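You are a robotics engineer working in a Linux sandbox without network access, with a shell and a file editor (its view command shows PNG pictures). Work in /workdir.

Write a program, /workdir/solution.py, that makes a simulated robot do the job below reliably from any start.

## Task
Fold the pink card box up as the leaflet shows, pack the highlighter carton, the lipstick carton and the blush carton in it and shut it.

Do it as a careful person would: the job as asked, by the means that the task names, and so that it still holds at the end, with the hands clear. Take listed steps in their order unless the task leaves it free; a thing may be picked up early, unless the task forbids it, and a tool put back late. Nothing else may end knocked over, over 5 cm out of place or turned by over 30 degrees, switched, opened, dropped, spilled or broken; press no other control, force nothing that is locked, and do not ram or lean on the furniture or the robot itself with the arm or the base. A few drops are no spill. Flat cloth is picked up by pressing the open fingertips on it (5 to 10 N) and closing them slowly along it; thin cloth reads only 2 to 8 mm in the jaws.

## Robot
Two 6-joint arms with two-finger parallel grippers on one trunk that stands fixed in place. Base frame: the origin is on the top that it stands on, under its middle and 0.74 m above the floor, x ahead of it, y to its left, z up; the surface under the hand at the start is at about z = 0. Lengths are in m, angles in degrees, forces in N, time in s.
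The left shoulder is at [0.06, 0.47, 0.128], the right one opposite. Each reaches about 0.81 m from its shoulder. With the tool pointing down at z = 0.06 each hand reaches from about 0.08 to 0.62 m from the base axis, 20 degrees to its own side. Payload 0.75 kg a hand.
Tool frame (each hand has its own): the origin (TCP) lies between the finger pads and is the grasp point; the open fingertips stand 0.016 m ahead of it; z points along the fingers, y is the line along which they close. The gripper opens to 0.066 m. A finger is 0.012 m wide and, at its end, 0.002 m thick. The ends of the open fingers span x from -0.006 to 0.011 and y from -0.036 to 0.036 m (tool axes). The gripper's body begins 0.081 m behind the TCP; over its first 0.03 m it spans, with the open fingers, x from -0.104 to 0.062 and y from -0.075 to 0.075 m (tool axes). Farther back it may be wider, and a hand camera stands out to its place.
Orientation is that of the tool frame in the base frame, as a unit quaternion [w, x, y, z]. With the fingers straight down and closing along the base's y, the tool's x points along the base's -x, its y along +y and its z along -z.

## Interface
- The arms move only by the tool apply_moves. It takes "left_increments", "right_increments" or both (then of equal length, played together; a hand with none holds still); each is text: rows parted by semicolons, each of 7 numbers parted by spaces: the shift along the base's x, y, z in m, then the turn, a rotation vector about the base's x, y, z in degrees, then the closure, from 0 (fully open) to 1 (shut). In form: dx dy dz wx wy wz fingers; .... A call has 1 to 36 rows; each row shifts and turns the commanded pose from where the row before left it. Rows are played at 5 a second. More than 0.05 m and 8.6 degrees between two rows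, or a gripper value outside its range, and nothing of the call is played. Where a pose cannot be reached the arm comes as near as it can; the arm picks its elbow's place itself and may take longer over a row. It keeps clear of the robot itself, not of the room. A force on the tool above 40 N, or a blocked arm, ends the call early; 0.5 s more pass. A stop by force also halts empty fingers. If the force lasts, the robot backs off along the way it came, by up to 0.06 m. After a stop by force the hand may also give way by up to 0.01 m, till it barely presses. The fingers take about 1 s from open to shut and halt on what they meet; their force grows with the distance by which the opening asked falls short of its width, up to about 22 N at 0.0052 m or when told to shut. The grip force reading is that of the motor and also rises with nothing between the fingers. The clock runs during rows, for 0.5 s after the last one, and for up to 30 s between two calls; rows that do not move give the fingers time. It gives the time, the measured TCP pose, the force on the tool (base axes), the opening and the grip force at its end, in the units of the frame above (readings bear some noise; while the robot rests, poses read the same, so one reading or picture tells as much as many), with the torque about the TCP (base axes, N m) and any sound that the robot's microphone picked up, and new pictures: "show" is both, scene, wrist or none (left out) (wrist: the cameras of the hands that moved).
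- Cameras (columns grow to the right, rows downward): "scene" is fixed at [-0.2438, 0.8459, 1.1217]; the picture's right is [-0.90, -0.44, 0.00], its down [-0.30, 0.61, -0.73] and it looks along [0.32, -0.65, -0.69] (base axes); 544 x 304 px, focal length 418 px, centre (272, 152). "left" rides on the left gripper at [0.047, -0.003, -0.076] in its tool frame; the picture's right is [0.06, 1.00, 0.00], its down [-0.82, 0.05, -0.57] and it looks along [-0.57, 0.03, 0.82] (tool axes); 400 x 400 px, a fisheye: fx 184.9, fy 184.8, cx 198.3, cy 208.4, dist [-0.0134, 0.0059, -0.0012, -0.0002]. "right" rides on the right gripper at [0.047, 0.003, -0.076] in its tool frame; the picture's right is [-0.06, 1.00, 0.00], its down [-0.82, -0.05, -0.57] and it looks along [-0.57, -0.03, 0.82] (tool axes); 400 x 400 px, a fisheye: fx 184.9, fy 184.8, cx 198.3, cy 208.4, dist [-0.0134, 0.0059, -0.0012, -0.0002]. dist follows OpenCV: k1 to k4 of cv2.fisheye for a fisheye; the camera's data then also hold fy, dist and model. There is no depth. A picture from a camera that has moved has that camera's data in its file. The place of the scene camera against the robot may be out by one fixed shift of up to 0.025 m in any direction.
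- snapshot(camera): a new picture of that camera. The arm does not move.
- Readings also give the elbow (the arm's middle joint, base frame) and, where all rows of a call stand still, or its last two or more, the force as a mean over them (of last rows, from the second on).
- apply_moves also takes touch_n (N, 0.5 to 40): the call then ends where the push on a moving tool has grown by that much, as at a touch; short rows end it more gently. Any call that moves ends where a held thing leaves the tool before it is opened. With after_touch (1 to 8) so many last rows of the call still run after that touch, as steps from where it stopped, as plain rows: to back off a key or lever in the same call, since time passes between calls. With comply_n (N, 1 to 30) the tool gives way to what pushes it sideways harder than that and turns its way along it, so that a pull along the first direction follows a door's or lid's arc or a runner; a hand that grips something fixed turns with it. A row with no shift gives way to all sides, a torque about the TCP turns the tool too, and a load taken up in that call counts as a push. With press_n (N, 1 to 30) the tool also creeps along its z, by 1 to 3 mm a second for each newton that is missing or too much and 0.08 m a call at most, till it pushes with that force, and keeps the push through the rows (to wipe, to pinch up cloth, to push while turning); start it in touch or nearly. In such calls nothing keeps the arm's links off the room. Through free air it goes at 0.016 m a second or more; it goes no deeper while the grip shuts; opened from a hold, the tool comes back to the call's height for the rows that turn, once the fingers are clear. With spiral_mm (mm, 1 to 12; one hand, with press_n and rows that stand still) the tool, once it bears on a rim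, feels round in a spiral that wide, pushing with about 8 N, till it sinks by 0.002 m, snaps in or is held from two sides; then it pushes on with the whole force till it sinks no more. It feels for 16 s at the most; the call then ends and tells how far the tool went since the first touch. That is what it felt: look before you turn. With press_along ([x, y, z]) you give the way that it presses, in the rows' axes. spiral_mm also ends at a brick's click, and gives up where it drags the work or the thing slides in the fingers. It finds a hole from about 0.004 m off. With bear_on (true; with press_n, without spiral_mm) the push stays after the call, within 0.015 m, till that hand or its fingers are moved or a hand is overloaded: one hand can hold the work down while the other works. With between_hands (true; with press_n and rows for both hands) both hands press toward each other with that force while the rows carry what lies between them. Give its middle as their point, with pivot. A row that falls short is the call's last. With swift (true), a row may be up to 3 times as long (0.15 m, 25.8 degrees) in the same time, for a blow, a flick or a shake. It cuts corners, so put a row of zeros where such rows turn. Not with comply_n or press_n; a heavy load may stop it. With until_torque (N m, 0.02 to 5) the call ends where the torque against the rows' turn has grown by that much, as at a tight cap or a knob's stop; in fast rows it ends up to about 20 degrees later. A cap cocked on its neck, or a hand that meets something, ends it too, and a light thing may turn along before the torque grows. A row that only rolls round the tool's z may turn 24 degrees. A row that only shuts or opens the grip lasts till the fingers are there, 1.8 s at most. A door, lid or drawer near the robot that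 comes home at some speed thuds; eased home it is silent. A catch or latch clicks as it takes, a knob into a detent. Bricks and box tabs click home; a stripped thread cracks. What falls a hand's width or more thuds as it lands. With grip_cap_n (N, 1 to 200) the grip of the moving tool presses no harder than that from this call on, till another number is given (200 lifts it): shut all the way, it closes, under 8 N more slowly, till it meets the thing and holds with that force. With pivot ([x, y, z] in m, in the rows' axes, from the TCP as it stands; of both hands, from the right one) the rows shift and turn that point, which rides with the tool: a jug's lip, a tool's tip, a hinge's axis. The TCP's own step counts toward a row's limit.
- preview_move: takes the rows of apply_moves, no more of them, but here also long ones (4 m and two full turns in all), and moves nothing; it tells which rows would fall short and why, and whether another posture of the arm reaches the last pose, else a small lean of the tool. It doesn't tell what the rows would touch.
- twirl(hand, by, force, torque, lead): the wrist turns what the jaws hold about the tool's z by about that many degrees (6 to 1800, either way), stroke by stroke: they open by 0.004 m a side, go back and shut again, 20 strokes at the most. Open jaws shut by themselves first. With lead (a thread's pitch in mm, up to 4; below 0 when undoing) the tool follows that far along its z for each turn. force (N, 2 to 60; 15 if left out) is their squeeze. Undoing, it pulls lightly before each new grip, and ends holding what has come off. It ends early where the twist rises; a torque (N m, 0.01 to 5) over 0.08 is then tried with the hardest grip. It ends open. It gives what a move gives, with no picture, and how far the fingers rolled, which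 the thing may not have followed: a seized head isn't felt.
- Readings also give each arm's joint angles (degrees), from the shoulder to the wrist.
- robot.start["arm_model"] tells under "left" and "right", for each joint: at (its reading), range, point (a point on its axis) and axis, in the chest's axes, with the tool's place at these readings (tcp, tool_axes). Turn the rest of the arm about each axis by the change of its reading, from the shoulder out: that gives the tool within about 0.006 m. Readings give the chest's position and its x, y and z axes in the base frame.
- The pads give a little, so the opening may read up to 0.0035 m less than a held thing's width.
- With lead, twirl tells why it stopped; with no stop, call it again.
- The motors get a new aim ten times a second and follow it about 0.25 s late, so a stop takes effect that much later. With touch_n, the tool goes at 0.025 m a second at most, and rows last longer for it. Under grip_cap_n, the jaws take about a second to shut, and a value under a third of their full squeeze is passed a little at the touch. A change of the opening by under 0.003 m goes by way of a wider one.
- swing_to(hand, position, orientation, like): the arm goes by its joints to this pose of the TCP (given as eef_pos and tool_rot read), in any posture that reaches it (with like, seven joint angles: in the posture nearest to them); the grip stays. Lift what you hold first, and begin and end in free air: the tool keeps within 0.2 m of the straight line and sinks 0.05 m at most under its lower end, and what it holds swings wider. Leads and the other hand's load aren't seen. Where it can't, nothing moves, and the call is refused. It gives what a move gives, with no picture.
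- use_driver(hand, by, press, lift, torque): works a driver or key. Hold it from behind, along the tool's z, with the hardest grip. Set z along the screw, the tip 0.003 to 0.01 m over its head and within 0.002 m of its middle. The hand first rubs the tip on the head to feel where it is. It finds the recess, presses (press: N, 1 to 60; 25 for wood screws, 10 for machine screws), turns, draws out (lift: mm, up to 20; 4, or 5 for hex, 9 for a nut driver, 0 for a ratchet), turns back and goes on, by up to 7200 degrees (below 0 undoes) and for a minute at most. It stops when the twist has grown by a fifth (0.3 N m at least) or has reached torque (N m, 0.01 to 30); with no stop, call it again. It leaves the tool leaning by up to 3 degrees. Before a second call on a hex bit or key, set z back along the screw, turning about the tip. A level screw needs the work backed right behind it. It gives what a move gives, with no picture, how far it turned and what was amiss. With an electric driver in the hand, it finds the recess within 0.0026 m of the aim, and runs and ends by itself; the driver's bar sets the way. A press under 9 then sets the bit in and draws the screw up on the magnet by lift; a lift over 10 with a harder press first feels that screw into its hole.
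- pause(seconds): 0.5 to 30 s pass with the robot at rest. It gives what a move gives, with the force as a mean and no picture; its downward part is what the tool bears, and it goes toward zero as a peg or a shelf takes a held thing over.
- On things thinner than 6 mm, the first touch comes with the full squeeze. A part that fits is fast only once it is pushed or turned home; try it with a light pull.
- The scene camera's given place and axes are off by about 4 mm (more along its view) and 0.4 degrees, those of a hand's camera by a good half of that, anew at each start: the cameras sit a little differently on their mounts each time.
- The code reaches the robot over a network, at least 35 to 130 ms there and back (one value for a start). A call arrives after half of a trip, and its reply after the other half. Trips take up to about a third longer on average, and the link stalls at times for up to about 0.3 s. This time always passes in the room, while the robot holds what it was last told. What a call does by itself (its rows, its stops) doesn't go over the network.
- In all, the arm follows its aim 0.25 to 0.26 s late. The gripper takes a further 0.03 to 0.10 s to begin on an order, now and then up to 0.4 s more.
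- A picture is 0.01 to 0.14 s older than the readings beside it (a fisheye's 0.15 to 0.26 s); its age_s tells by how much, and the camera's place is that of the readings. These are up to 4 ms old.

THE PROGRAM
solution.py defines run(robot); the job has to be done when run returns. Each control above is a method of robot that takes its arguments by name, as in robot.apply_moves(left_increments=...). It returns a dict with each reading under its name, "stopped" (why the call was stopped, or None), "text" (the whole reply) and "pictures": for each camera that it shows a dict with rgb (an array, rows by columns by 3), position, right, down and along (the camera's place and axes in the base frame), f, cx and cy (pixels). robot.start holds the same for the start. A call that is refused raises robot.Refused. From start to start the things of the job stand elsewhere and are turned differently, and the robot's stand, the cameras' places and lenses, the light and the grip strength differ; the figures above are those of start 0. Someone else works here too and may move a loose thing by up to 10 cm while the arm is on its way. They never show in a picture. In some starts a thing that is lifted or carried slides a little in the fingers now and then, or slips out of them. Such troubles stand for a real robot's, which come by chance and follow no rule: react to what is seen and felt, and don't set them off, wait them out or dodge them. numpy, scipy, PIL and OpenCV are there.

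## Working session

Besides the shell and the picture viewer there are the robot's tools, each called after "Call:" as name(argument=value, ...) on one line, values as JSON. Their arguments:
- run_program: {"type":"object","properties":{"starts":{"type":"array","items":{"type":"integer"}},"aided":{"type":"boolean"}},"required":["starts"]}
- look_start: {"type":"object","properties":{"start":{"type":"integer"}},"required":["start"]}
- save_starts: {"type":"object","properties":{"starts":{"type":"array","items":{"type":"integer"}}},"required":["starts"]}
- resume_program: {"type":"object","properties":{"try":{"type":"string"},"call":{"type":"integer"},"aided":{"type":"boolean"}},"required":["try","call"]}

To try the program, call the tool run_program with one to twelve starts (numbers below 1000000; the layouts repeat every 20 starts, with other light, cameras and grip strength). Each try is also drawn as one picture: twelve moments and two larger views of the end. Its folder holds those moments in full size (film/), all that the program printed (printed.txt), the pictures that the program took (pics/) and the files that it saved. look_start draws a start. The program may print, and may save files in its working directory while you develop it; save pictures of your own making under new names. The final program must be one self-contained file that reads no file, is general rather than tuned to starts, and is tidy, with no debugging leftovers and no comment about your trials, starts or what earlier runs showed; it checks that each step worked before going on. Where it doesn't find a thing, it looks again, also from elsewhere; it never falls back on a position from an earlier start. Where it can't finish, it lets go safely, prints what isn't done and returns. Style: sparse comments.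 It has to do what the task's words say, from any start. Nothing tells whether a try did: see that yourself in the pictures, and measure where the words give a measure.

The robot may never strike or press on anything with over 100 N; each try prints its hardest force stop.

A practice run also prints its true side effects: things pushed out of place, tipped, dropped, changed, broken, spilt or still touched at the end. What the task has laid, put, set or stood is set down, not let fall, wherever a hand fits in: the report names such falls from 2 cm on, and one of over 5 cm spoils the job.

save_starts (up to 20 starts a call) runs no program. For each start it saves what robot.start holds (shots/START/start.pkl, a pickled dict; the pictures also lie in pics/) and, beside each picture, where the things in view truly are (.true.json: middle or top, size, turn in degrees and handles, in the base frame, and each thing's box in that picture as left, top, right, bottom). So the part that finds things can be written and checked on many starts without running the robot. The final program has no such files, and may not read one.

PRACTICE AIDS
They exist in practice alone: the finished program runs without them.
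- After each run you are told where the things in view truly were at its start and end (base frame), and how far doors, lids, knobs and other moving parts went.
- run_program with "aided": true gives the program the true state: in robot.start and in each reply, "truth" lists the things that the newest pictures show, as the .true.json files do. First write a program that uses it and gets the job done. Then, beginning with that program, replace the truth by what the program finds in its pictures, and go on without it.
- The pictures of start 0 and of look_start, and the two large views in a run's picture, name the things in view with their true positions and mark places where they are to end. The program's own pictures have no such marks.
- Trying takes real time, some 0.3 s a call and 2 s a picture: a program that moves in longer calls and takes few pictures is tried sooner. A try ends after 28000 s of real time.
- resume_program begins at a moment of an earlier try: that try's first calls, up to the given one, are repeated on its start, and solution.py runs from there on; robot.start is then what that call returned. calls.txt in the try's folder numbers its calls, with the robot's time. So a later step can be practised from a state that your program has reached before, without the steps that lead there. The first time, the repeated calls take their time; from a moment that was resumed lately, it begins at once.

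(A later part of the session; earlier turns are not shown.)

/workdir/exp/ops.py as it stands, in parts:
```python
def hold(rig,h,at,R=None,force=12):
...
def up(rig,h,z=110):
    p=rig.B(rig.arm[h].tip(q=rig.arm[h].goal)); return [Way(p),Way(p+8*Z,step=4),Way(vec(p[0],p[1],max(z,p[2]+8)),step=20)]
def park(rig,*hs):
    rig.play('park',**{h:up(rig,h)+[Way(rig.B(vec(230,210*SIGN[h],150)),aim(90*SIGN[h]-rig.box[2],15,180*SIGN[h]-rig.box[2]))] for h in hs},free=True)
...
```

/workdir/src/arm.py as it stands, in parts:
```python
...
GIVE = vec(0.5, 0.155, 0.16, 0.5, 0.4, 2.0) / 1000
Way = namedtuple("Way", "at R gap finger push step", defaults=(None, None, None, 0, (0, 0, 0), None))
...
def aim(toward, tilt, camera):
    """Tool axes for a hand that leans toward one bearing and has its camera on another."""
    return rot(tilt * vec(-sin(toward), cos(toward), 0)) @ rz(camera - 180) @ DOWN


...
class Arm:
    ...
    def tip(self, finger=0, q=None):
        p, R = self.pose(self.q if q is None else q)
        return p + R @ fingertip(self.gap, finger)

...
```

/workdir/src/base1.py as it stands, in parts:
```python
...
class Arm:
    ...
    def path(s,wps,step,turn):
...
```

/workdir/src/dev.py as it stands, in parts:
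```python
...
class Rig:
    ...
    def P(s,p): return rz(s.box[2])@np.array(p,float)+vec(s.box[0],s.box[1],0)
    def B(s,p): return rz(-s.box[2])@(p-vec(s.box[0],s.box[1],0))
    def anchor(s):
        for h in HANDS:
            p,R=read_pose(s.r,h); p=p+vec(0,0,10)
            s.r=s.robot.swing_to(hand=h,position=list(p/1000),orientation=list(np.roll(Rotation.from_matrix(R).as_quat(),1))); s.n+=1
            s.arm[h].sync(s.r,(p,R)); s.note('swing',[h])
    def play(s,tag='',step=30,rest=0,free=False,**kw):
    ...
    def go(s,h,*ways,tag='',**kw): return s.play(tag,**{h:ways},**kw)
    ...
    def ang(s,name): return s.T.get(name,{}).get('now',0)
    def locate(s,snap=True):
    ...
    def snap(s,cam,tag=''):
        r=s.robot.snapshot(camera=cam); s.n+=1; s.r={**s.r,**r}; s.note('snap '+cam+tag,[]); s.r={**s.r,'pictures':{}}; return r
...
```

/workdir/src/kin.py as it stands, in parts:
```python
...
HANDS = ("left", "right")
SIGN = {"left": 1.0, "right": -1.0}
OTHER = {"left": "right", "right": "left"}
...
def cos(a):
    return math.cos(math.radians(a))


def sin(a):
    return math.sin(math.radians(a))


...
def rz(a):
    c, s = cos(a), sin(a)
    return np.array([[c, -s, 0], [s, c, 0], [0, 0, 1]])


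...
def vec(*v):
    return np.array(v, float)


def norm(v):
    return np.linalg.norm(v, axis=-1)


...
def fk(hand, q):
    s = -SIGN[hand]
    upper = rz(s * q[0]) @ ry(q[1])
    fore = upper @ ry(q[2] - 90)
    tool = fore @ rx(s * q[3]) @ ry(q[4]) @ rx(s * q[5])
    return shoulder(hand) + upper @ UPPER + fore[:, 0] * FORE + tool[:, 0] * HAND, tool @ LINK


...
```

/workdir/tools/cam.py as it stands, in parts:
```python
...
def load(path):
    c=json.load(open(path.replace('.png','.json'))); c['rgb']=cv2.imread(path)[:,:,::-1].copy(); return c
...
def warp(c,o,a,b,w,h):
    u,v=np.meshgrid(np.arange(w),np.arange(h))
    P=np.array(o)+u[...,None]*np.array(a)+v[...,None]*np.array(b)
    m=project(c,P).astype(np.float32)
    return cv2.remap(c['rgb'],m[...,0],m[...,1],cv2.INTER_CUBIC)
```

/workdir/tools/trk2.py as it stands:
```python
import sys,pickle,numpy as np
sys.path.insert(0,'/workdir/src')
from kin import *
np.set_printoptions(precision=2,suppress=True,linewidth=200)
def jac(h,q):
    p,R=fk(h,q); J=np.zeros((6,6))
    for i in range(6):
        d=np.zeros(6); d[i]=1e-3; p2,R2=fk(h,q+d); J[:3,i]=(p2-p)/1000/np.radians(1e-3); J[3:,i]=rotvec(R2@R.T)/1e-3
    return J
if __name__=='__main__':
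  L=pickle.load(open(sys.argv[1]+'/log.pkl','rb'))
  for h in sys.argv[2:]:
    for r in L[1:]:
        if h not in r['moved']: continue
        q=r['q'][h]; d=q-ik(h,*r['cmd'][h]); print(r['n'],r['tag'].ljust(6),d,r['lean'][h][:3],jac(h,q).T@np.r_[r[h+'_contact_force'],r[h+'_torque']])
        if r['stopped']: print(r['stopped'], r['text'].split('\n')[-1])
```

```bash
cd /workdir && cat > exp/e11.py <<'E'
def pry(rig,h,hinge,out,length,R,name,want,top=30,gap=66,f=None):
    o=vec(cos(out),sin(out),0); c=vec(*hinge,1.2); f=np.sign(R[:,1]@o) if f is None else f; arm=rig.arm[h]
    def d(a): return o*cos(a)+Z*sin(a)
    def W(p,push=(0,0,0),step=None): return Way(p,R,gap,f,push,step)
    e=c+o*length
    rig.go(h,W(e+o*20+Z*60),W(e+o*20+Z*18,step=20),W(e+o*10+Z*4,step=6),tag='down',free=True)
    p=e+o*10+Z*4; base=arm.force[2]
    for i in range(12):
        p=p-np.clip(arm.tip(f)[2]-1.2,0.7,2.5)*(Z+0.7*o); rig.go(h,W(p),tag='_feel')
        if arm.force[2]>base+2.5 or rig.fake and p[2]<1: break
    p[:2]=(e-4*o)[:2]
    rig.go(h,W(p,step=3),tag='slide')
    if rig.fake: return
    z0=arm.tip(f)[2]
    for i in range(40):
        t=rig.B(arm.tip(f)); a=math.degrees(math.atan2(t[2]-z0,(t-c)@o)); F=rz(-rig.box[2])@arm.force
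        if norm((t-c)[2]*Z+((t-c)@o)*o)<length-5: print('POPPED'); break
        if a>top: break
        lack=want-F@d(a); inward=np.clip(lack/1.5,-1.5,2.5); rise=np.clip(2.5-lack/3,0.6*max(0,inward) if F[2]>2 else 0,2.5 if a<8 else 5)
        p=p-inward*d(a)+rise*d(a+90); rig.go(h,W(p),tag='pry'); print('  ^%.1f over %.1f'%(rig.ang(name),arm.tip(f)[2]-length*sin(rig.ang(name))))
    rig.go(h,W(c+(length+14)*d(a)+3*Z,step=5),W(e+o*20+Z*60),tag='off')
    return rig.ang(name)>4
def main(rig):
    rig.anchor()
    park(rig,*HANDS)
    R=aim(70,0,250)
    hold(rig,'left',(45,0),R,force=8)
    rig.box=vec(180,50,0)
    rig.go('left',Way(vec(45,0,3.5),R,66,push=rig.arm['left'].push),step=6,tag='drag')
    park(rig,'left'); rig.locate()
    for h in HANDS:
        s=SIGN[h]; o=OTHER[h]
        for x,y,L,name,V in ((0,91,53,' side',((6,18),(6,24))),(194,87.2,45.2,' lid wing',((14,20),(4,20)))):
            hold(rig,o,(x-10,-55*s),force=22)
            for tilt,want in V:
                rig.locate(False); print('VARIANT',tilt,want)
                if pry(rig,h,(x,y*s),90*s,L,aim(90*s,tilt,180),h+name,want): break
            rig.go(o,*up(rig,o))
        park(rig,h,o); rig.locate()
E
./mk ops e11 && python3 tools/dry.py 2
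cat > pr <<'E'
#!/bin/bash
d=$(ls -d runs/${1}* | tail -1); echo $d; grep -v -e '^=====' -e '^$' -e '^#[0-9]* _' $d/printed.txt | sed -z 's/ *\n  ^/ ^/g' | cut -c1-${2:-260}
E
```

```text
t=109
```

Call:
run_program(starts=[2], aided=true)

```text
start 2: the program ran to its end; ended at 190 s after 156 calls; force stops 0; side effects: none; picture: runs/013_start2/film.png
truly, at the start (base frame, m): pink card box middle [0.192, -0.033, 0.001], turned -98.0 degrees; highlighter carton middle [0.066, -0.263, 0.017], turned -83.0 degrees; pink card box inside top [0.194, -0.034, 0.003], turned -98.0 degrees; lipstick carton middle [0.154, -0.261, 0.019], turned -94.0 degrees; blush carton middle [0.242, -0.259, 0.017], turned -97.0 degrees; white wash cloth middle [0.305, -0.442, 0.019], its own corners [[0.378, -0.394, 0.003], [0.371, -0.505, 0.003], [0.236, -0.401, 0.003], [0.378, -0.367, 0.013]], 36% lying open; lilac tray middle [0.44, -0.705, 0.018], turned -90.0 degrees; pink card box right lid wing middle [0.358, -0.165, 0.001], turned to 0.0 degrees (shut 90.0, open 0.0); narrow work board middle [0.154, -0.261, 0.004], turned -89.0 degrees; pink card box right back ear middle [0.266, -0.162, 0.001], turned to 0.0 degrees (shut 90.0, open 0.0); white tray middle [0.125, -0.662, 0.018], turned -90.0 degrees
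truly, at the end (base frame, m): pink card box middle [0.198, 0.035, 0.001], turned -95.0 degrees; highlighter carton middle [0.066, -0.263, 0.017], turned -83.0 degrees; pink card box inside top [0.2, 0.034, 0.003], turned -95.0 degrees; lipstick carton middle [0.154, -0.261, 0.019], turned -94.0 degrees; blush carton middle [0.242, -0.259, 0.017], turned -97.0 degrees; pink card box left side middle [0.209, 0.151, 0.005], turned to 8.9 degrees (shut 90.0, open 0.0); narrow work board middle [0.154, -0.261, 0.004], turned -89.0 degrees; pink card box left back ear middle [0.3, 0.143, 0.005], turned to 0.1 degrees (shut 90.0, open 0.0); pink card box left front ear middle [0.118, 0.16, 0.005], turned to -0.0 degrees (shut 90.0, open 0.0); pink card box right back ear middle [0.278, -0.09, 0.006], turned to 0.1 degrees (shut 90.0, open 0.0); pink card box right side middle [0.187, -0.082, 0.006], turned to 10.6 degrees (shut 90.0, open 0.0); pink card box left lid wing middle [0.39, 0.124, 0.004], turned to 7.7 degrees (shut 90.0, open 0.0); pink card box right lid wing middle [0.37, -0.089, 0.005], turned to 11.4 degrees (shut 90.0, open 0.0); pink card box right front ear middle [0.096, -0.073, 0.006], turned to 0.0 degrees (shut 90.0, open 0.0); pink card box back wall middle [0.29, 0.026, 0.001], turned to -0.1 degrees (shut 90.0, open 0.0); pink card box front wall middle [0.107, 0.043, 0.001], turned to 0.0 degrees (shut 90.0, open 0.0)
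truly, parts that move: pink card box right lid wing turns from 90 (shut) to 0 (open) degrees: 0 at the start, 0 to 32.4 on the way, 11.4 at the end; pink card box right back ear turns from 90 (shut) to 0 (open) degrees: 0 at the start, 0 to 0.1 on the way, 0.1 at the end; pink card box right side turns from 90 (shut) to 0 (open) degrees: -0 at the start, -0 to 32.5 on the way, 10.6 at the end; pink card box left side turns from 90 (shut) to 0 (open) degrees: -0 at the start, -0 to 29.3 on the way, 8.9 at the end; pink card box left back ear turns from 90 (shut) to 0 (open) degrees: 0 at the start, 0 to 0.1 on the way, 0.1 at the end; pink card box left front ear turns from 90 (shut) to 0 (open) degrees: -0 at the start, -0 to -0 on the way, -0 at the end; pink card box right front ear turns from 90 (shut) to 0 (open) degrees: -0 at the start, -0 to -0 on the way, 0 at the end; pink card box back wall turns from 90 (shut) to 0 (open) degrees: -0 at the start, -0.2 to 0.2 on the way, -0.1 at the end
```

```bash
cd /workdir && ./pr 0 120 | tail -n +12 | grep -v -E 'park|snap|over \||^box' | sed 's/ e\[[^]]*\]//'
```

```text
#11 hold |r[-11.9 -55.4 4.3] F[0 3 20]  
#12 bear |r[-11.9 -55.4 4.2] F[1 0 21]  
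#13 bear |r[-11.9 -55.4 4.2] F[-1 0 22]  
#14 bear |r[-11.9 -55.5 4.1] F[1 4 25]  
VARIANT 6 18
#15 down |l[-0.1 154.1 4.5] F[-2 5 0]  
#18 slide |l[1.5 145.2 0.5] F[-3 11 9]  
#19 pry |l[1.5 143.6 0.5] F[-3 9 1] ^0.1 over 0.4
#20 pry |l[1.5 143.5 0.4] F[-4 12 4] ^0.0 over 0.4
#21 pry |l[1.6 143.5 0.4] F[-5 13 3] ^0.1 over 0.3
#22 pry |l[2.3 143.1 0.5] F[-4 15 1]  pink(184 33 1 -7/0) ^0.2 over 0.3
#23 pry |l[2.4 142.9 1.5] F[-4 15 -1]  ls=1 ^1.2 over 0.4
#24 pry |l[3.5 142.1 2.4] F[-4 17 -1]  ls=2 ^2.5 over 0.1
#25 pry |l[3.6 141.9 3.5] F[-4 16 -3]  ls=4 ^3.6 over 0.2
#26 pry |l[3.7 141.5 5.2] F[-3 15 -2]  ls=5 ^5.2 over 0.4
#27 pry |l[3.9 140.7 6.6] F[-5 21 0]  pink(184 31 1 -7/0) ls=7 ^7.1 over 0.1
#28 pry |l[4 141 8] F[-2 11 -6]  ls=9 ^9.0 over 0.2
#29 pry |l[4 140 10] F[-6 23 1]  ls=11 ^10.6 over 0.2
#30 pry |l[4 140 11] F[-3 15 -3]  ls=12 ^12.3 over 0.1
#31 pry |l[5 139 15] F[-5 23 0]  ls=15 ^15.4 over 0.4
#32 pry |l[5 138 18] F[-3 16 -2]  ls=20 ^19.6 over -0.2
#33 pry |l[5 137 20] F[-5 24 3]  ls=22 ^21.7 over 0.0
#34 pry |l[5 135 25] F[-4 17 1]  ls=28 ^27.5 over 0.2
#35 pry |l[5 134 26] F[-6 22 6]  ls=29 ^29.3 over -0.1
#36 off |l[1 164 59] F[4 -4 -1]  ls=9
#37 |r[-11 -54 108] F[1 0 -4]  
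#39 hold |r[183.9 -55.7 3.6] F[-1 0 15]  
#40 bear |r[183.9 -55.7 3.6] F[-1 1 20]  
#41 bear |r[183.9 -55.7 3.5] F[0 2 24]  
VARIANT 14 20
#42 down |l[194.3 141.4 6.3] F[-4 3 1]  
#48 slide |l[196.7 135.1 1. ] F[-8 8 7]  
#49 pry |l[196.9 131.8 0.9] F[-6 4 2] ^0.1 over 0.8
#50 pry |l[197.7 131.2 0.8] F[-6 9 3] ^0.1 over 0.7
#51 pry |l[198.5 131.6 0.8] F[-7 9 1] ^0.0 over 0.8
#52 pry |l[199. 131.3 0.8] F[-9 11 2] ^0.0 over 0.8
#53 pry |l[200.6 131.3 0.9] F[-7 11 1] ^0.1 over 0.8
#54 pry |l[201.6 131.3 0.8] F[-7 12 1] ^0.1 over 0.7
#55 pry |l[201.8 130.8 0.7] F[-10 14 3] ^0.0 over 0.7
#56 pry |l[202.3 130.8 1.1] F[-9 14 0] ^0.4 over 0.8
#57 pry |l[203. 130.5 1.3] F[-11 15 0] ^0.6 over 0.8
#58 pry |l[206.7 129.7 3.3] F[-9 17 0]  pink(186 32 1 -7/0) ^0.9 over 2.6
#59 pry |l[206.9 129.7 3.4] F[-10 17 0]  llw=1 ^1.1 over 2.5
#60 pry |l[207.4 130. 4.3] F[-9 18 1]  pink(186 33 1 -8/0) llw=2 ^2.3 over 2.5
#61 pry |l[208. 129.3 7.1] F[-10 18 1]  llw=5 ^5.4 over 2.8
#62 pry |l[208.6 128.8 7.2] F[-9 19 1] ^6.0 over 2.5
#63 pry |l[209 128 8] F[-11 20 -1]  llw=8 ^7.9 over 2.2
#64 pry |l[210 128 11] F[-11 19 1]  llw=12 ^11.5 over 2.3
#65 pry |l[211 127 13] F[-10 20 1]  pink(188 34 1 -8/0) llw=13 ^13.0 over 2.5
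#66 pry |l[211 127 14] F[-8 18 0]  pink(188 34 1 -9/0) llw=15 ^14.6 over 2.3
#67 pry |l[212 126 16] F[-12 20 2]  llw=17 ^17.1 over 2.6
#68 pry |l[213 124 18] F[-10 21 3]  llw=20 ^19.9 over 2.5
#69 pry |l[214 123 21] F[-10 21 3]  llw=24 ^24.5 over 2.2
#70 pry |l[214 122 22] F[-10 21 5]  llw=26 ^26.3 over 2.2
#71 off |l[195 155 58] F[5 -2 -2]  pink(190 35 1 -9/0) llw=8
#72 |r[184 -54 105] F[0 1 -3]  
#76 hold |l[-11.6 54.4 3.3] F[1 -3 19]  
#77 bear |l[-11.6 54.3 3.3] F[1 -3 20]  
#78 bear |l[-11.6 54.4 3.3] F[2 -5 24]  
VARIANT 6 18
#79 down |r[0. -153.1 4. ] F[-1 -5 2]  
#84 slide |r[0.2 -143.6 1. ] F[-1 -14 7]  
#85 pry |r[0.3 -143.4 1. ] F[0 -15 6] ^0.0 over 1.0
#86 pry |r[0.2 -143.4 1. ] F[-2 -18 4] ^0.0 over 1.0
#87 pry |r[0.6 -143.4 2. ] F[-1 -11 -2] ^0.9 over 1.1
#88 pry |r[0.7 -143.1 1. ] F[-2 -19 1]  pink(190 37 1 -9/0) ^-0.0 over 1.0
#89 pry |r[1.2 -142.7 2.5] F[-1 -10 -4]  rs=2 ^1.5 over 1.1
#90 pry |r[1.5 -142.5 2.2] F[-1 -20 0] ^1.2 over 1.1
#91 pry |r[1.3 -142.4 3. ] F[0 -6 -3] ^2.3 over 0.9
#92 pry |r[1.7 -142.2 4.2] F[-2 -20 -1]  rs=4 ^3.6 over 0.8
#93 pry |r[1.7 -142.2 5.6] F[0 -7 -3]  rs=5 ^5.0 over 0.9
#94 pry |r[2 -142 8] F[-1 -21 -1]  rs=8 ^8.0 over 0.9
#95 pry |r[2 -141 9] F[0 -12 -5] ^9.0 over 0.8
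#96 pry |r[2 -141 10] F[-1 -21 0]  rs=10 ^9.7 over 0.8
#97 pry |r[2 -140 14] F[0 -13 -2]  rs=14 ^13.8 over 0.9
#98 pry |r[2 -140 15] F[-1 -21 1]  rs=16 ^15.7 over 0.9
#99 pry |r[2 -139 18] F[0 -14 -3]  rs=19 ^18.6 over 0.7
#100 pry |r[2 -138 18] F[-1 -23 3] ^19.6 over 0.5
#101 pry |r[2 -137 21] F[-1 -15 -2]  rs=23 ^22.6 over 0.7
#102 pry |r[2 -136 24] F[-2 -26 6]  rs=26 ^26.5 over 0.7
#103 pry |r[2 -133 29] F[-1 -20 5]  pink(191 39 1 -9/0) rs=32 ^32.5 over 0.7
#104 off |r[0 -164 61] F[1 7 -1]  rs=11
#105 |l[-11 55 110] F[0 0 -3]  
#107 hold |l[184.4 55.6 3.8] F[5 -6 18]  
#108 bear |l[184.2 55.7 3.7] F[6 -5 21]  
#109 bear |l[184.2 55.7 3.7] F[6 -5 24]  
VARIANT 14 20
#110 down |r[193.7 -142.3 6. ] F[-3 -6 1]  
#114 slide |r[196.2 -132.7 0.7] F[-6 -11 4]  
#115 pry |r[197. -132.4 0.7] F[-6 -12 2] ^0.3 over 0.5
#116 pry |r[197.9 -131.9 0.7] F[-6 -14 3] ^0.3 over 0.5
#117 pry |r[198.9 -131. 0.6] F[-6 -16 4] ^0.3 over 0.4
#118 pry |r[199.3 -130.9 0.6] F[-5 -16 0] ^0.3 over 0.4
#119 pry |r[200.1 -130.5 0.8] F[-5 -17 0]  pink(192 36 1 -7/0) ^0.3 over 0.5
#120 pry |r[200.9 -130.1 1.7] F[-7 -19 -1]  rlw=1 ^1.4 over 0.5
#121 pry |r[201. -129.9 3.3] F[-5 -18 0]  rlw=4 ^3.6 over 0.4
#122 pry |r[202.2 -128.9 5. ] F[-7 -20 0]  pink(194 36 1 -7/0) rlw=6 ^5.8 over 0.4
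#123 pry |r[202.6 -128.1 6.9] F[-4 -14 1]  rlw=8 ^8.3 over 0.4
#124 pry |r[203. -127.8 7. ] F[-5 -19 0] ^8.4 over 0.4
#125 pry |r[204.5 -126.5 7.8] F[-8 -22 0] ^9.2 over 0.6
POPPED
#126 off |r[194 -152 57] F[0 1 -4]  pink(195 38 1 -7/0) rlw=1
VARIANT 4 20
#127 down |r[193.1 -141.3 5.6] F[-3 -5 1]  
#135 slide |r[195.9 -132.8 0.2] F[-6 -12 8]  
#136 pry |r[196. -132.7 0.2] F[-9 -15 6] ^0.5 over -0.2
#137 pry |r[196.1 -132.7 0.4] F[-10 -17 5] ^0.5 over 0.0
#138 pry |r[196.5 -132.5 0.4] F[-10 -19 4] ^0.6 over -0.1
#139 pry |r[196.8 -132.2 0.6] F[-8 -18 0] ^0.9 over -0.1
#140 pry |r[197.7 -131.8 1.6] F[-9 -20 -1]  pink(196 37 1 -6/0) rlw=2 ^2.2 over -0.2
#141 pry |r[198.1 -131.7 3.9] F[-7 -16 -2]  rlw=5 ^5.3 over -0.3
#142 pry |r[198.2 -131.6 4. ] F[-7 -17 1] ^5.5 over -0.3
#143 pry |r[199.9 -130.4 5.3] F[-9 -22 0]  rlw=7 ^6.6 over 0.1
#144 pry |r[200.4 -130.2 7. ] F[-5 -15 -3]  rlw=10 ^9.5 over -0.5
#145 pry |r[201 -129 8] F[-9 -22 1]  pink(198 36 1 -6/0) rlw=11 ^10.6 over -0.2
#146 pry |r[202 -129 11] F[-1 -9 -1]  rlw=14 ^13.9 over -0.3
#147 pry |r[202 -128 12] F[-9 -22 2]  rlw=16 ^15.8 over -0.2
#148 pry |r[203 -126 17] F[-7 -16 1]  pink(199 35 1 -5/0) rlw=22 ^22.4 over -0.4
#149 pry |r[203 -126 17] F[-8 -21 6] ^22.0 over -0.4
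#150 pry |r[203 -126 19] F[-7 -18 1]  rlw=25 ^24.6 over -0.3
#151 pry |r[203 -125 20] F[-8 -23 4]  rlw=27 ^27.1 over -0.4
#152 pry |r[204 -122 24] F[-7 -19 4]  rlw=32 ^32.4 over -0.2
#153 off |r[195 -154 58] F[5 7 -1]  rlw=11
#154 |l[182 48 106] F[0 0 -3]  
t=190
```

```bash
cd /workdir && cat > tools/trk4.py <<'E'
from trk2 import *
L=pickle.load(open('runs/013_start2/log.pkl','rb'))
for a,b,h in ((22,35,'left'),(56,70,'left'),(90,103,'right'),(140,152,'right')):
    D=np.array([(r['q'][h]-r['qgoal'][h],jac(h,r['q'][h])[:3].T@np.array(r[h+'_contact_force']),jac(h,r['q'][h]).T@np.r_[r[h+'_contact_force'],r[h+'_torque']],np.r_[r[h+'_contact_force'],fk(h,r['q'][h])[0]-fk(h,r['qgoal'][h])[0]],r['lean'][h]) for r in L[a:b]])
    m=D.mean(0); print(h,'dq',m[0],'tau',m[2],'ratio',m[0]/m[2],'F,e',m[3],'lean',m[4])
E
python3 tools/trk4.py
```

```text
left dq [-1.63  0.4   1.21 -0.88  1.11 -0.26] tau [-1.95  2.17  6.91 -1.06  3.52 -0.01] ratio [ 0.83  0.19  0.18  0.84  0.32 25.14] F,e [-1.88 17.98 -0.82  6.42 16.47 -8.25] lean [ 0.14  0.11 -0.47 -0.18  0.18  0.19]
left dq [-3.43  0.08  0.75 -1.55  0.97 -0.19] tau [-4.04  1.56  5.86 -1.91  3.59  0.03] ratio [ 0.85  0.05  0.13  0.82  0.27 -5.92] F,e [-7.51 19.3   0.74 19.91 28.96 -5.89] lean [ 0.18  0.55 -0.48 -0.18  0.18  0.2 ]
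right dq [-0.3   0.43  0.86 -0.41  1.5  -0.11] tau [-0.54  2.12  6.47 -0.29  3.55 -0.08] ratio [0.56 0.2  0.13 1.38 0.42 1.42] F,e [ -3.36 -16.54  -0.74   0.13 -11.82  -7.73] lean [ 0.16  0.04 -0.41 -0.18  0.18  0.19]
right dq [-1.43 -0.05  1.   -0.78  1.12  0.04] tau [-2.11  1.75  5.92 -0.8   4.01  0.01] ratio [ 0.68 -0.03  0.17  0.98  0.28  3.5 ] F,e [ -9.22 -17.37   0.67   6.05 -16.79  -4.88] lean [ 0.15  0.24 -0.48 -0.18  0.18  0.18]
```

```bash
cd /workdir
sed -i 's/^GIVE = .*/GIVE = vec(0.8, 0.18, 0.16, 0.85, 0.35, 2.0) \/ 1000/' src/arm.py
cat > exp/ops.py <<'E'
def hold(rig,h,at,R=None,force=12):
    s=SIGN[h]; R=aim(70*s,12,250*s) if R is None else R
    at=vec(*at,3.5); arm=rig.arm[h]
    rig.go(h,Way(at+90*Z,R,66),Way(at+12*Z,R,66,step=20),tag='_over',free=True)
    rig.go(h,Way(at,R,66,step=5),Way(at,R,66,push=-0.7*force*Z),tag='_hold')
    for i in range(3):
        lack=force+3-arm.force[2]
        if abs(lack)<3 or rig.fake: break
        rig.go(h,Way(push=arm.push-0.8*lack*Z),tag='_bear')
def up(rig,h,z=110):
    p=rig.B(rig.arm[h].tip(q=rig.arm[h].goal)); return [Way(p),Way(p+8*Z,step=4),Way(vec(p[0],p[1],max(z,p[2]+8)),step=20)]
def park(rig,*hs):
    rig.play('park',**{h:up(rig,h)+[Way(rig.B(vec(230,230*SIGN[h],160)),aim(90*SIGN[h]-rig.box[2],15,180*SIGN[h]-rig.box[2]))] for h in hs},free=True)
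def drag(rig,h,at,box):
    R=aim(70*SIGN[h],0,250*SIGN[h])
    hold(rig,h,at,R,force=8)
    b0=rig.box; rig.box=vec(*box)
    rig.go(h,Way(vec(*at,3.5),R,66,push=rig.arm[h].push),step=6,tag='drag')
    park(rig,h); rig.locate()
def pry(rig,h,hinge,out,length,R,top=45,force=13):
    o=vec(cos(out),sin(out),0); c=vec(*hinge,0); f=np.sign(R[:,1]@o); arm=rig.arm[h]
    def d(a): return o*cos(a)+Z*sin(a)
    def W(p,push=(0,0,0),step=None): return Way(p,R,66,f,push,step)
    e=c+o*length; p=e+o*11+Z*4
    rig.go(h,W(e+o*20+Z*90),W(e+o*20+Z*18,step=20),W(p,step=6),tag='_down',free=True)
    base=arm.force[2]
    for i in range(12):
        p=p-np.clip(arm.tip(f)[2]-0.8,0.8,2.5)*(Z+0.7*o); rig.go(h,W(p),tag='_feel')
        if arm.force[2]>base+2.5 or rig.fake and p[2]<1: break
    c[2]=p[2]; r=length-3
    rig.go(h,W(c+r*o,step=3),W(c+r*o,-force*o-2*Z),tag='push')
    rig.go(h,*[W(c+r*d(a),-force*d(a)*min(1,(70-a)/40)+1.5*d(a+90)) for a in top*np.array([.04,.08,.13,.2,.28,.38,.5,.62,.75,.88,1])],tag='lift')
    ok=rig.fake or norm(rig.B(arm.tip(f))-c)>length-6
    rig.go(h,W(c+(length+10)*d(top),step=3),tag='off')
    return ok
def fold_over(rig,h,hinge,out,length,R,top=175):
    o=vec(cos(out),sin(out),0); c=vec(*hinge,1.2)
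    def d(a): return o*cos(a)+Z*sin(a)
    def W(p,push=(0,0,0),step=None): return Way(p,R,0,0,push,step)
    r=length-12
    rig.go(h,W(c+o*(length+16)+40*Z),W(c+o*(length+14)+5*Z,step=12),tag='_behind',free=True)
    rig.go(h,*[W(c+length*d(a)-12*Z,step=10) for a in range(20,91,10)],tag='fold')
    for A in ((100,110,120,130,140,150),(160,168)):
        rig.go(h,*[W(c+r*d(a)-2*d(a+90),3*d(a+90)) for a in A],tag='over')
    rig.go(h,W(c+r*d(top)-2*d(top+90),6*d(top+90),step=2),rest=2,tag='press')
    rig.go(h,*[W(c+r*d(a)-2*d(a+90)) for a in range(160,50,-15)],tag='back')
def side(rig,h):
    s=SIGN[h]
    for i in range(3):
        rig.locate(False)
        if pry(rig,h,(-10,91*s),90*s,53,aim(90*s,5,180)): break
    fold_over(rig,h,(15,91*s),90*s,53,aim(50*s,38,140*s))
    rig.go(h,*up(rig,h,75),tag='up')
def ear(rig,h,e):
    s=SIGN[h]; R=aim(90*s,6,180); f=-np.sign(R[1,1])*s; c=vec(62.8*e,91*s,30)
    def W(a,r=42,**k): return Way(c+r*vec(e*cos(a),-s*sin(a),0),R,66,f,**k)
    w=W(-33,48)
    rig.go(h,w._replace(at=w.at+45*Z),w._replace(step=15),tag='_ear',free=True)
    rig.go(h,*[W(a) for a in range(-15,91,15)],tag='ear')
    rig.go(h,*[W(a) for a in range(105,151,15)],tag='ear')
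    R=aim(0,0,180); p=vec(25*e,90*s,28)
    rig.go(h,Way(p,R,36),Way(p,R,0),rest=3,tag='pinch')
    rig.go(h,Way(p,R,30),Way(p+45*Z,R,30,step=10),tag='out')
def front(rig,h):
    s=SIGN[h]
    for i in range(3):
        rig.locate(False)
        if pry(rig,h,(-65.5,20*s),180,109.3,aim(172*s,5,262*s),top=30): break
    c=vec(-65.5,45*s,1.2); o=-X; L=111
    def d(a): return o*cos(a)+Z*sin(a)
    def Rt(t): return aim(150*s,t,270*s-t)
    rig.go(h,Way(c+o*(L+16)+60*Z,Rt(28),0),Way(c+o*(L+14)+5*Z,Rt(28),0,step=12),tag='behind',free=True)
    for A in ((10,15,22,30,40,50),(60,70,80,90)):
        rig.go(h,*[Way(c+L*d(a)-13*Z,Rt(28-a/6),0,step=10) for a in A],tag='raise')
    c=vec(-62,45*s,54); f=np.sign(Rt(0)[0,1])
    for A in ((105,120,135),(150,165,175)):
        rig.go(h,*[Way(c+40*d(a),Rt(13*(175-a)/85),0,step=10) for a in A],tag='roll')
    for A in ((175,),(190,205),(220,228)):
        rig.go(h,*[Way(c+40*d(a),Rt(0),8-40*cos(a),f,step=5) for a in A],tag='tuck')
    p=c+40*d(228)
    for g in (24,14,8):
        rig.go(h,Way(vec(-62.5-2*(g>8)+(g-8)/2,p[1],p[2]),Rt(0),g),rest=1,tag='pinch')
    rig.snap(OTHER[h])
    rig.go(h,Way(gap=24),rest=1,tag='open')
    rig.go(h,*up(rig,h),tag='up')
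E
cat > exp/e12.py <<'E'
def main(rig):
    rig.anchor()
    park(rig,*HANDS)
    drag(rig,'left',(45,0),(190,70,-14))
    hold(rig,'right',(-15,-50),force=20)
    side(rig,'left')
    park(rig,*HANDS)
    hold(rig,'left',(-15,50),force=20)
    side(rig,'right')
    for e in (-1,1): rig.locate(False); ear(rig,'right',e)
    park(rig,*HANDS); rig.locate()
    hold(rig,'right',(0,-48),force=12)
    for e in (1,-1): rig.locate(False); ear(rig,'left',e)
    park(rig,*HANDS); rig.locate()
    hold(rig,'right',(55,12),aim(-90,12,90),force=20)
    front(rig,'left')
    park(rig,*HANDS); rig.locate()
E
./mk ops e12 && python3 tools/dry.py 2
```

```text
#17 _behind |l[15. 158. 6.2] ['30 16 122 38 64 -43; low 32'] 
#18 fold |l[15 91 42] ['40 14 114 40 66 -31; low 33'] 
#20 over |l[15 51 12] ['46 21 111 43 61 -30; low 38'] 
#21 press |l[15. 50.3 6.8] ['46 22 111 44 61 -30; low 33'] 
#22 back |l[15 116 34] ['37 14 117 40 66 -35; low 38'] 
#33 _behind |r[15. -158. 6.2] ['58 12 127 62 34 -23; JUMP 16 low 32'] 
#34 fold |r[15 -91 42] ['61 16 111 50 39 -4; low 33'] 
#36 over |r[15 -51 12] ['63 25 103 51 37 -4; low 38'] 
#37 press |r[15. -50.3 6.8] ['63 26 103 51 37 -5; low 33'] 
#38 back |r[15 -116 34] ['60 14 117 53 37 -10; low 38'] 
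#40 _ear |r[-103 -117 30] ['91 16 105 -3 51 104; JUMP 15 NEAR 10 r_fa pole '] 
#41 ear |r[-63 -49 30] ['84 25 89 -2 57 96; NEAR -15 r_fish pole '] 
TROUBLE the left hand cannot reach [ 38. 139.  62.]
t=164
```

```bash
cd /workdir && cat tools/rect.py tools/cam.py; python3 - <<'E'
import json,collections
for i in range(20):
    names={}
    for c in ('scene','left','right'):
        for t in json.load(open(f'/workdir/shots/{i}/pics/000_{c}.true.json'))['things']: names[t['name']]=t
    b=names['pink card box']; w=names.get('narrow work board')
    print(i,b['centre'][:2],b['yaw']+90,'board',w and (w['centre'][:2],w['yaw']+90),[ (n[:12],t['centre'][:2]) for n,t in names.items() if 'pink' not in n and 'carton' not in n and 'board' not in n and t['centre'][1]>-0.6])
E
```

```text
import sys; sys.path.insert(0,'tools')
from cam import *
L=pickle.load(open('runs/003_start0/log.pkl','rb'))
Q=np.load('v/truepose.npy'); ims=[]
for r in L:
    if r['n'] in (13,24,29,30) and r['tag']=='blank':
        c=list(r['pictures'].values())[0]; q=Q[-1]; a=np.radians(q[2]); ex=np.array([np.cos(a),np.sin(a),0]); ey=np.array([-ex[1],ex[0],0]); o=np.r_[q[:2]/1000,0.0025]
        k=1600; m=warp(c,o-ex*0.2+ey*0.17,ex/k,-ey/k,int(0.52*k),int(0.34*k))[:,:,::-1].copy()
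        for x in (-124,-118,-65.5,65.5,118.3,240.7,285): cv2.line(m,(int((x+200)*1.6),0),(int((x+200)*1.6),600),(255,0,0))
        for y in (-144,-91,91,144): cv2.line(m,(0,int((170-y)*1.6)),(900,int((170-y)*1.6)),(255,0,0))
        ims.append(m)
cv2.imwrite('v/a.png',np.vstack([np.hstack(ims[:2]),np.hstack(ims[2:])]))
import numpy as np, cv2, json, pickle
def load(path):
    c=json.load(open(path.replace('.png','.json'))); c['rgb']=cv2.imread(path)[:,:,::-1].copy(); return c
def project(c,P):
    P=np.asarray(P,float); d=P-np.array(c['position'])
    x=d@np.array(c['right']);y=d@np.array(c['down']);z=d@np.array(c['along'])
    if c.get('model')=='fisheye':
        r=np.hypot(x,y)+1e-12; th=np.arctan2(r,z); k=c['dist']
        td=th*(1+k[0]*th**2+k[1]*th**4+k[2]*th**6+k[3]*th**8)
        return np.stack([c['cx']+c['f']*td*x/r,c['cy']+c['fy']*td*y/r],-1)
    return np.stack([c['cx']+c['f']*x/z,c['cy']+c.get('fy',c['f'])*y/z],-1)
def ray(c,uv):
    uv=np.asarray(uv,float)
    x=(uv[...,0]-c['cx'])/c['f'];y=(uv[...,1]-c['cy'])/c.get('fy',c['f'])
    if c.get('model')=='fisheye':
        td=np.hypot(x,y)+1e-12; th=td.copy(); k=c['dist']
        for _ in range(8): th=td/(1+k[0]*th**2+k[1]*th**4+k[2]*th**6+k[3]*th**8)
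        s=np.sin(th)/td; x,y,z=x*s,y*s,np.cos(th)
    else: z=np.ones_like(x)
    return x[...,None]*np.array(c['right'])+y[...,None]*np.array(c['down'])+z[...,None]*np.array(c['along'])
def onplane(c,uv,z=0):
    r=ray(c,uv);p=np.array(c['position']); return p+r*((z-p[2])/r[...,2])[...,None]
def warp(c,o,a,b,w,h):
    u,v=np.meshgrid(np.arange(w),np.arange(h))
    P=np.array(o)+u[...,None]*np.array(a)+v[...,None]*np.array(b)
    m=project(c,P).astype(np.float32)
    return cv2.remap(c['rgb'],m[...,0],m[...,1],cv2.INTER_CUBIC)
0 [0.155, -0.057] -23.0 board ([0.097, -0.313], -8.0) [('white wash c', [0.305, -0.492])]
1 [0.165, -0.074] 15.0 board ([0.193, -0.311], 185.0) [('white wash c', [0.305, -0.492])]
2 [0.192, -0.033] -8.0 board ([0.154, -0.261], 1.0) [('white wash c', [0.305, -0.442])]
3 [0.169, 0.031] -12.0 board None [('white wash c', [0.305, -0.442])]
4 [0.164, -0.012] -9.0 board ([0.117, -0.322], 0.0) [('white wash c', [0.305, -0.492])]
5 [0.189, -0.044] -22.0 board ([0.135, -0.306], 0.0) [('white wash c', [0.305, -0.492])]
6 [0.191, -0.034] 5.0 board ([0.278, -0.248], 6.0) [('white wash c', [0.305, -0.442])]
7 [0.16, -0.064] -14.0 board ([0.117, -0.32], -4.0) [('white wash c', [0.305, -0.492])]
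8 [0.155, -0.092] -13.0 board ([0.141, -0.329], 4.0) [('white wash c', [0.305, -0.492])]
9 [0.143, 0.039] -12.0 board ([0.145, -0.253], -4.0) [('white wash c', [0.305, -0.442])]
10 [0.186, -0.053] 25.0 board ([0.203, -0.33], 181.0) [('white wash c', [0.305, -0.492])]
11 [0.183, -0.077] -21.0 board ([0.133, -0.331], -1.0) [('white wash c', [0.305, -0.492])]
12 [0.168, -0.041] 24.0 board ([0.116, -0.311], 0.0) [('white wash c', [0.305, -0.492])]
13 [0.19, -0.024] -18.0 board ([0.294, -0.326], -2.0) [('white wash c', [0.305, -0.492])]
14 [0.155, 0.01] -23.0 board ([0.115, -0.252], 1.0) [('white wash c', [0.305, -0.442])]
15 [0.145, -0.047] 11.0 board ([0.257, -0.293], 3.0) [('white wash c', [0.305, -0.492])]
16 [0.166, -0.055] -10.0 board ([0.17, -0.296], 2.0) [('white wash c', [0.305, -0.492])]
17 [0.198, -0.055] 8.0 board ([0.129, -0.31], 8.0) [('white wash c', [0.305, -0.492])]
18 [0.186, 0.026] -29.0 board ([0.163, -0.253], -2.0) [('white wash c', [0.305, -0.442])]
19 [0.161, -0.035] 10.0 board ([0.174, -0.312], -1.0) [('white wash c', [0.305, -0.492])]
```

```bash
cd /workdir && cat > tools/top.py <<'E'
import sys; sys.path.insert(0,'tools')
from cam import *
half=[(-177,0),(-177,86),(-124,91),(-122,132),(-102,143),(102,143),(122,132),(123,88),(135,108),(173,132),(218,132),(236,88),(286,71),(286,0)]
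out=np.array(half+[(x,-y) for x,y in half[::-1]])/1000
st=[float(v) for v in sys.argv[1:4]]; a=np.radians(st[2]); W=out@np.array([[np.cos(a),np.sin(a)],[-np.sin(a),np.cos(a)]])+st[:2]
k=340; ims=[]
for i in range(20):
    c=load(f'shots/{i}/pics/000_scene.png'); m=warp(c,[0.75,0.5,0],[0,-1/k,0],[-1/k,0,0],k,int(0.8*k))[:,:,::-1].copy()
    px=lambda P:np.c_[(0.5-P[:,1])*k,(0.75-P[:,0])*k].round().astype(np.int32)
    cv2.polylines(m,[px(W)],True,(0,255,0),1)
    for x in (.4,.5,.6): cv2.polylines(m,[px(np.array([[x,.5],[x,-.5]]))],False,(255,0,0),1)
    cv2.putText(m,str(i),(5,20),0,0.6,(0,255,255),2); ims.append(m)
cv2.imwrite('v/a.png',np.vstack([np.hstack(ims[j:j+5]) for j in range(0,20,5)]))
E
python3 tools/top.py 0.23 0.03 0
```

```text
(no output)
```

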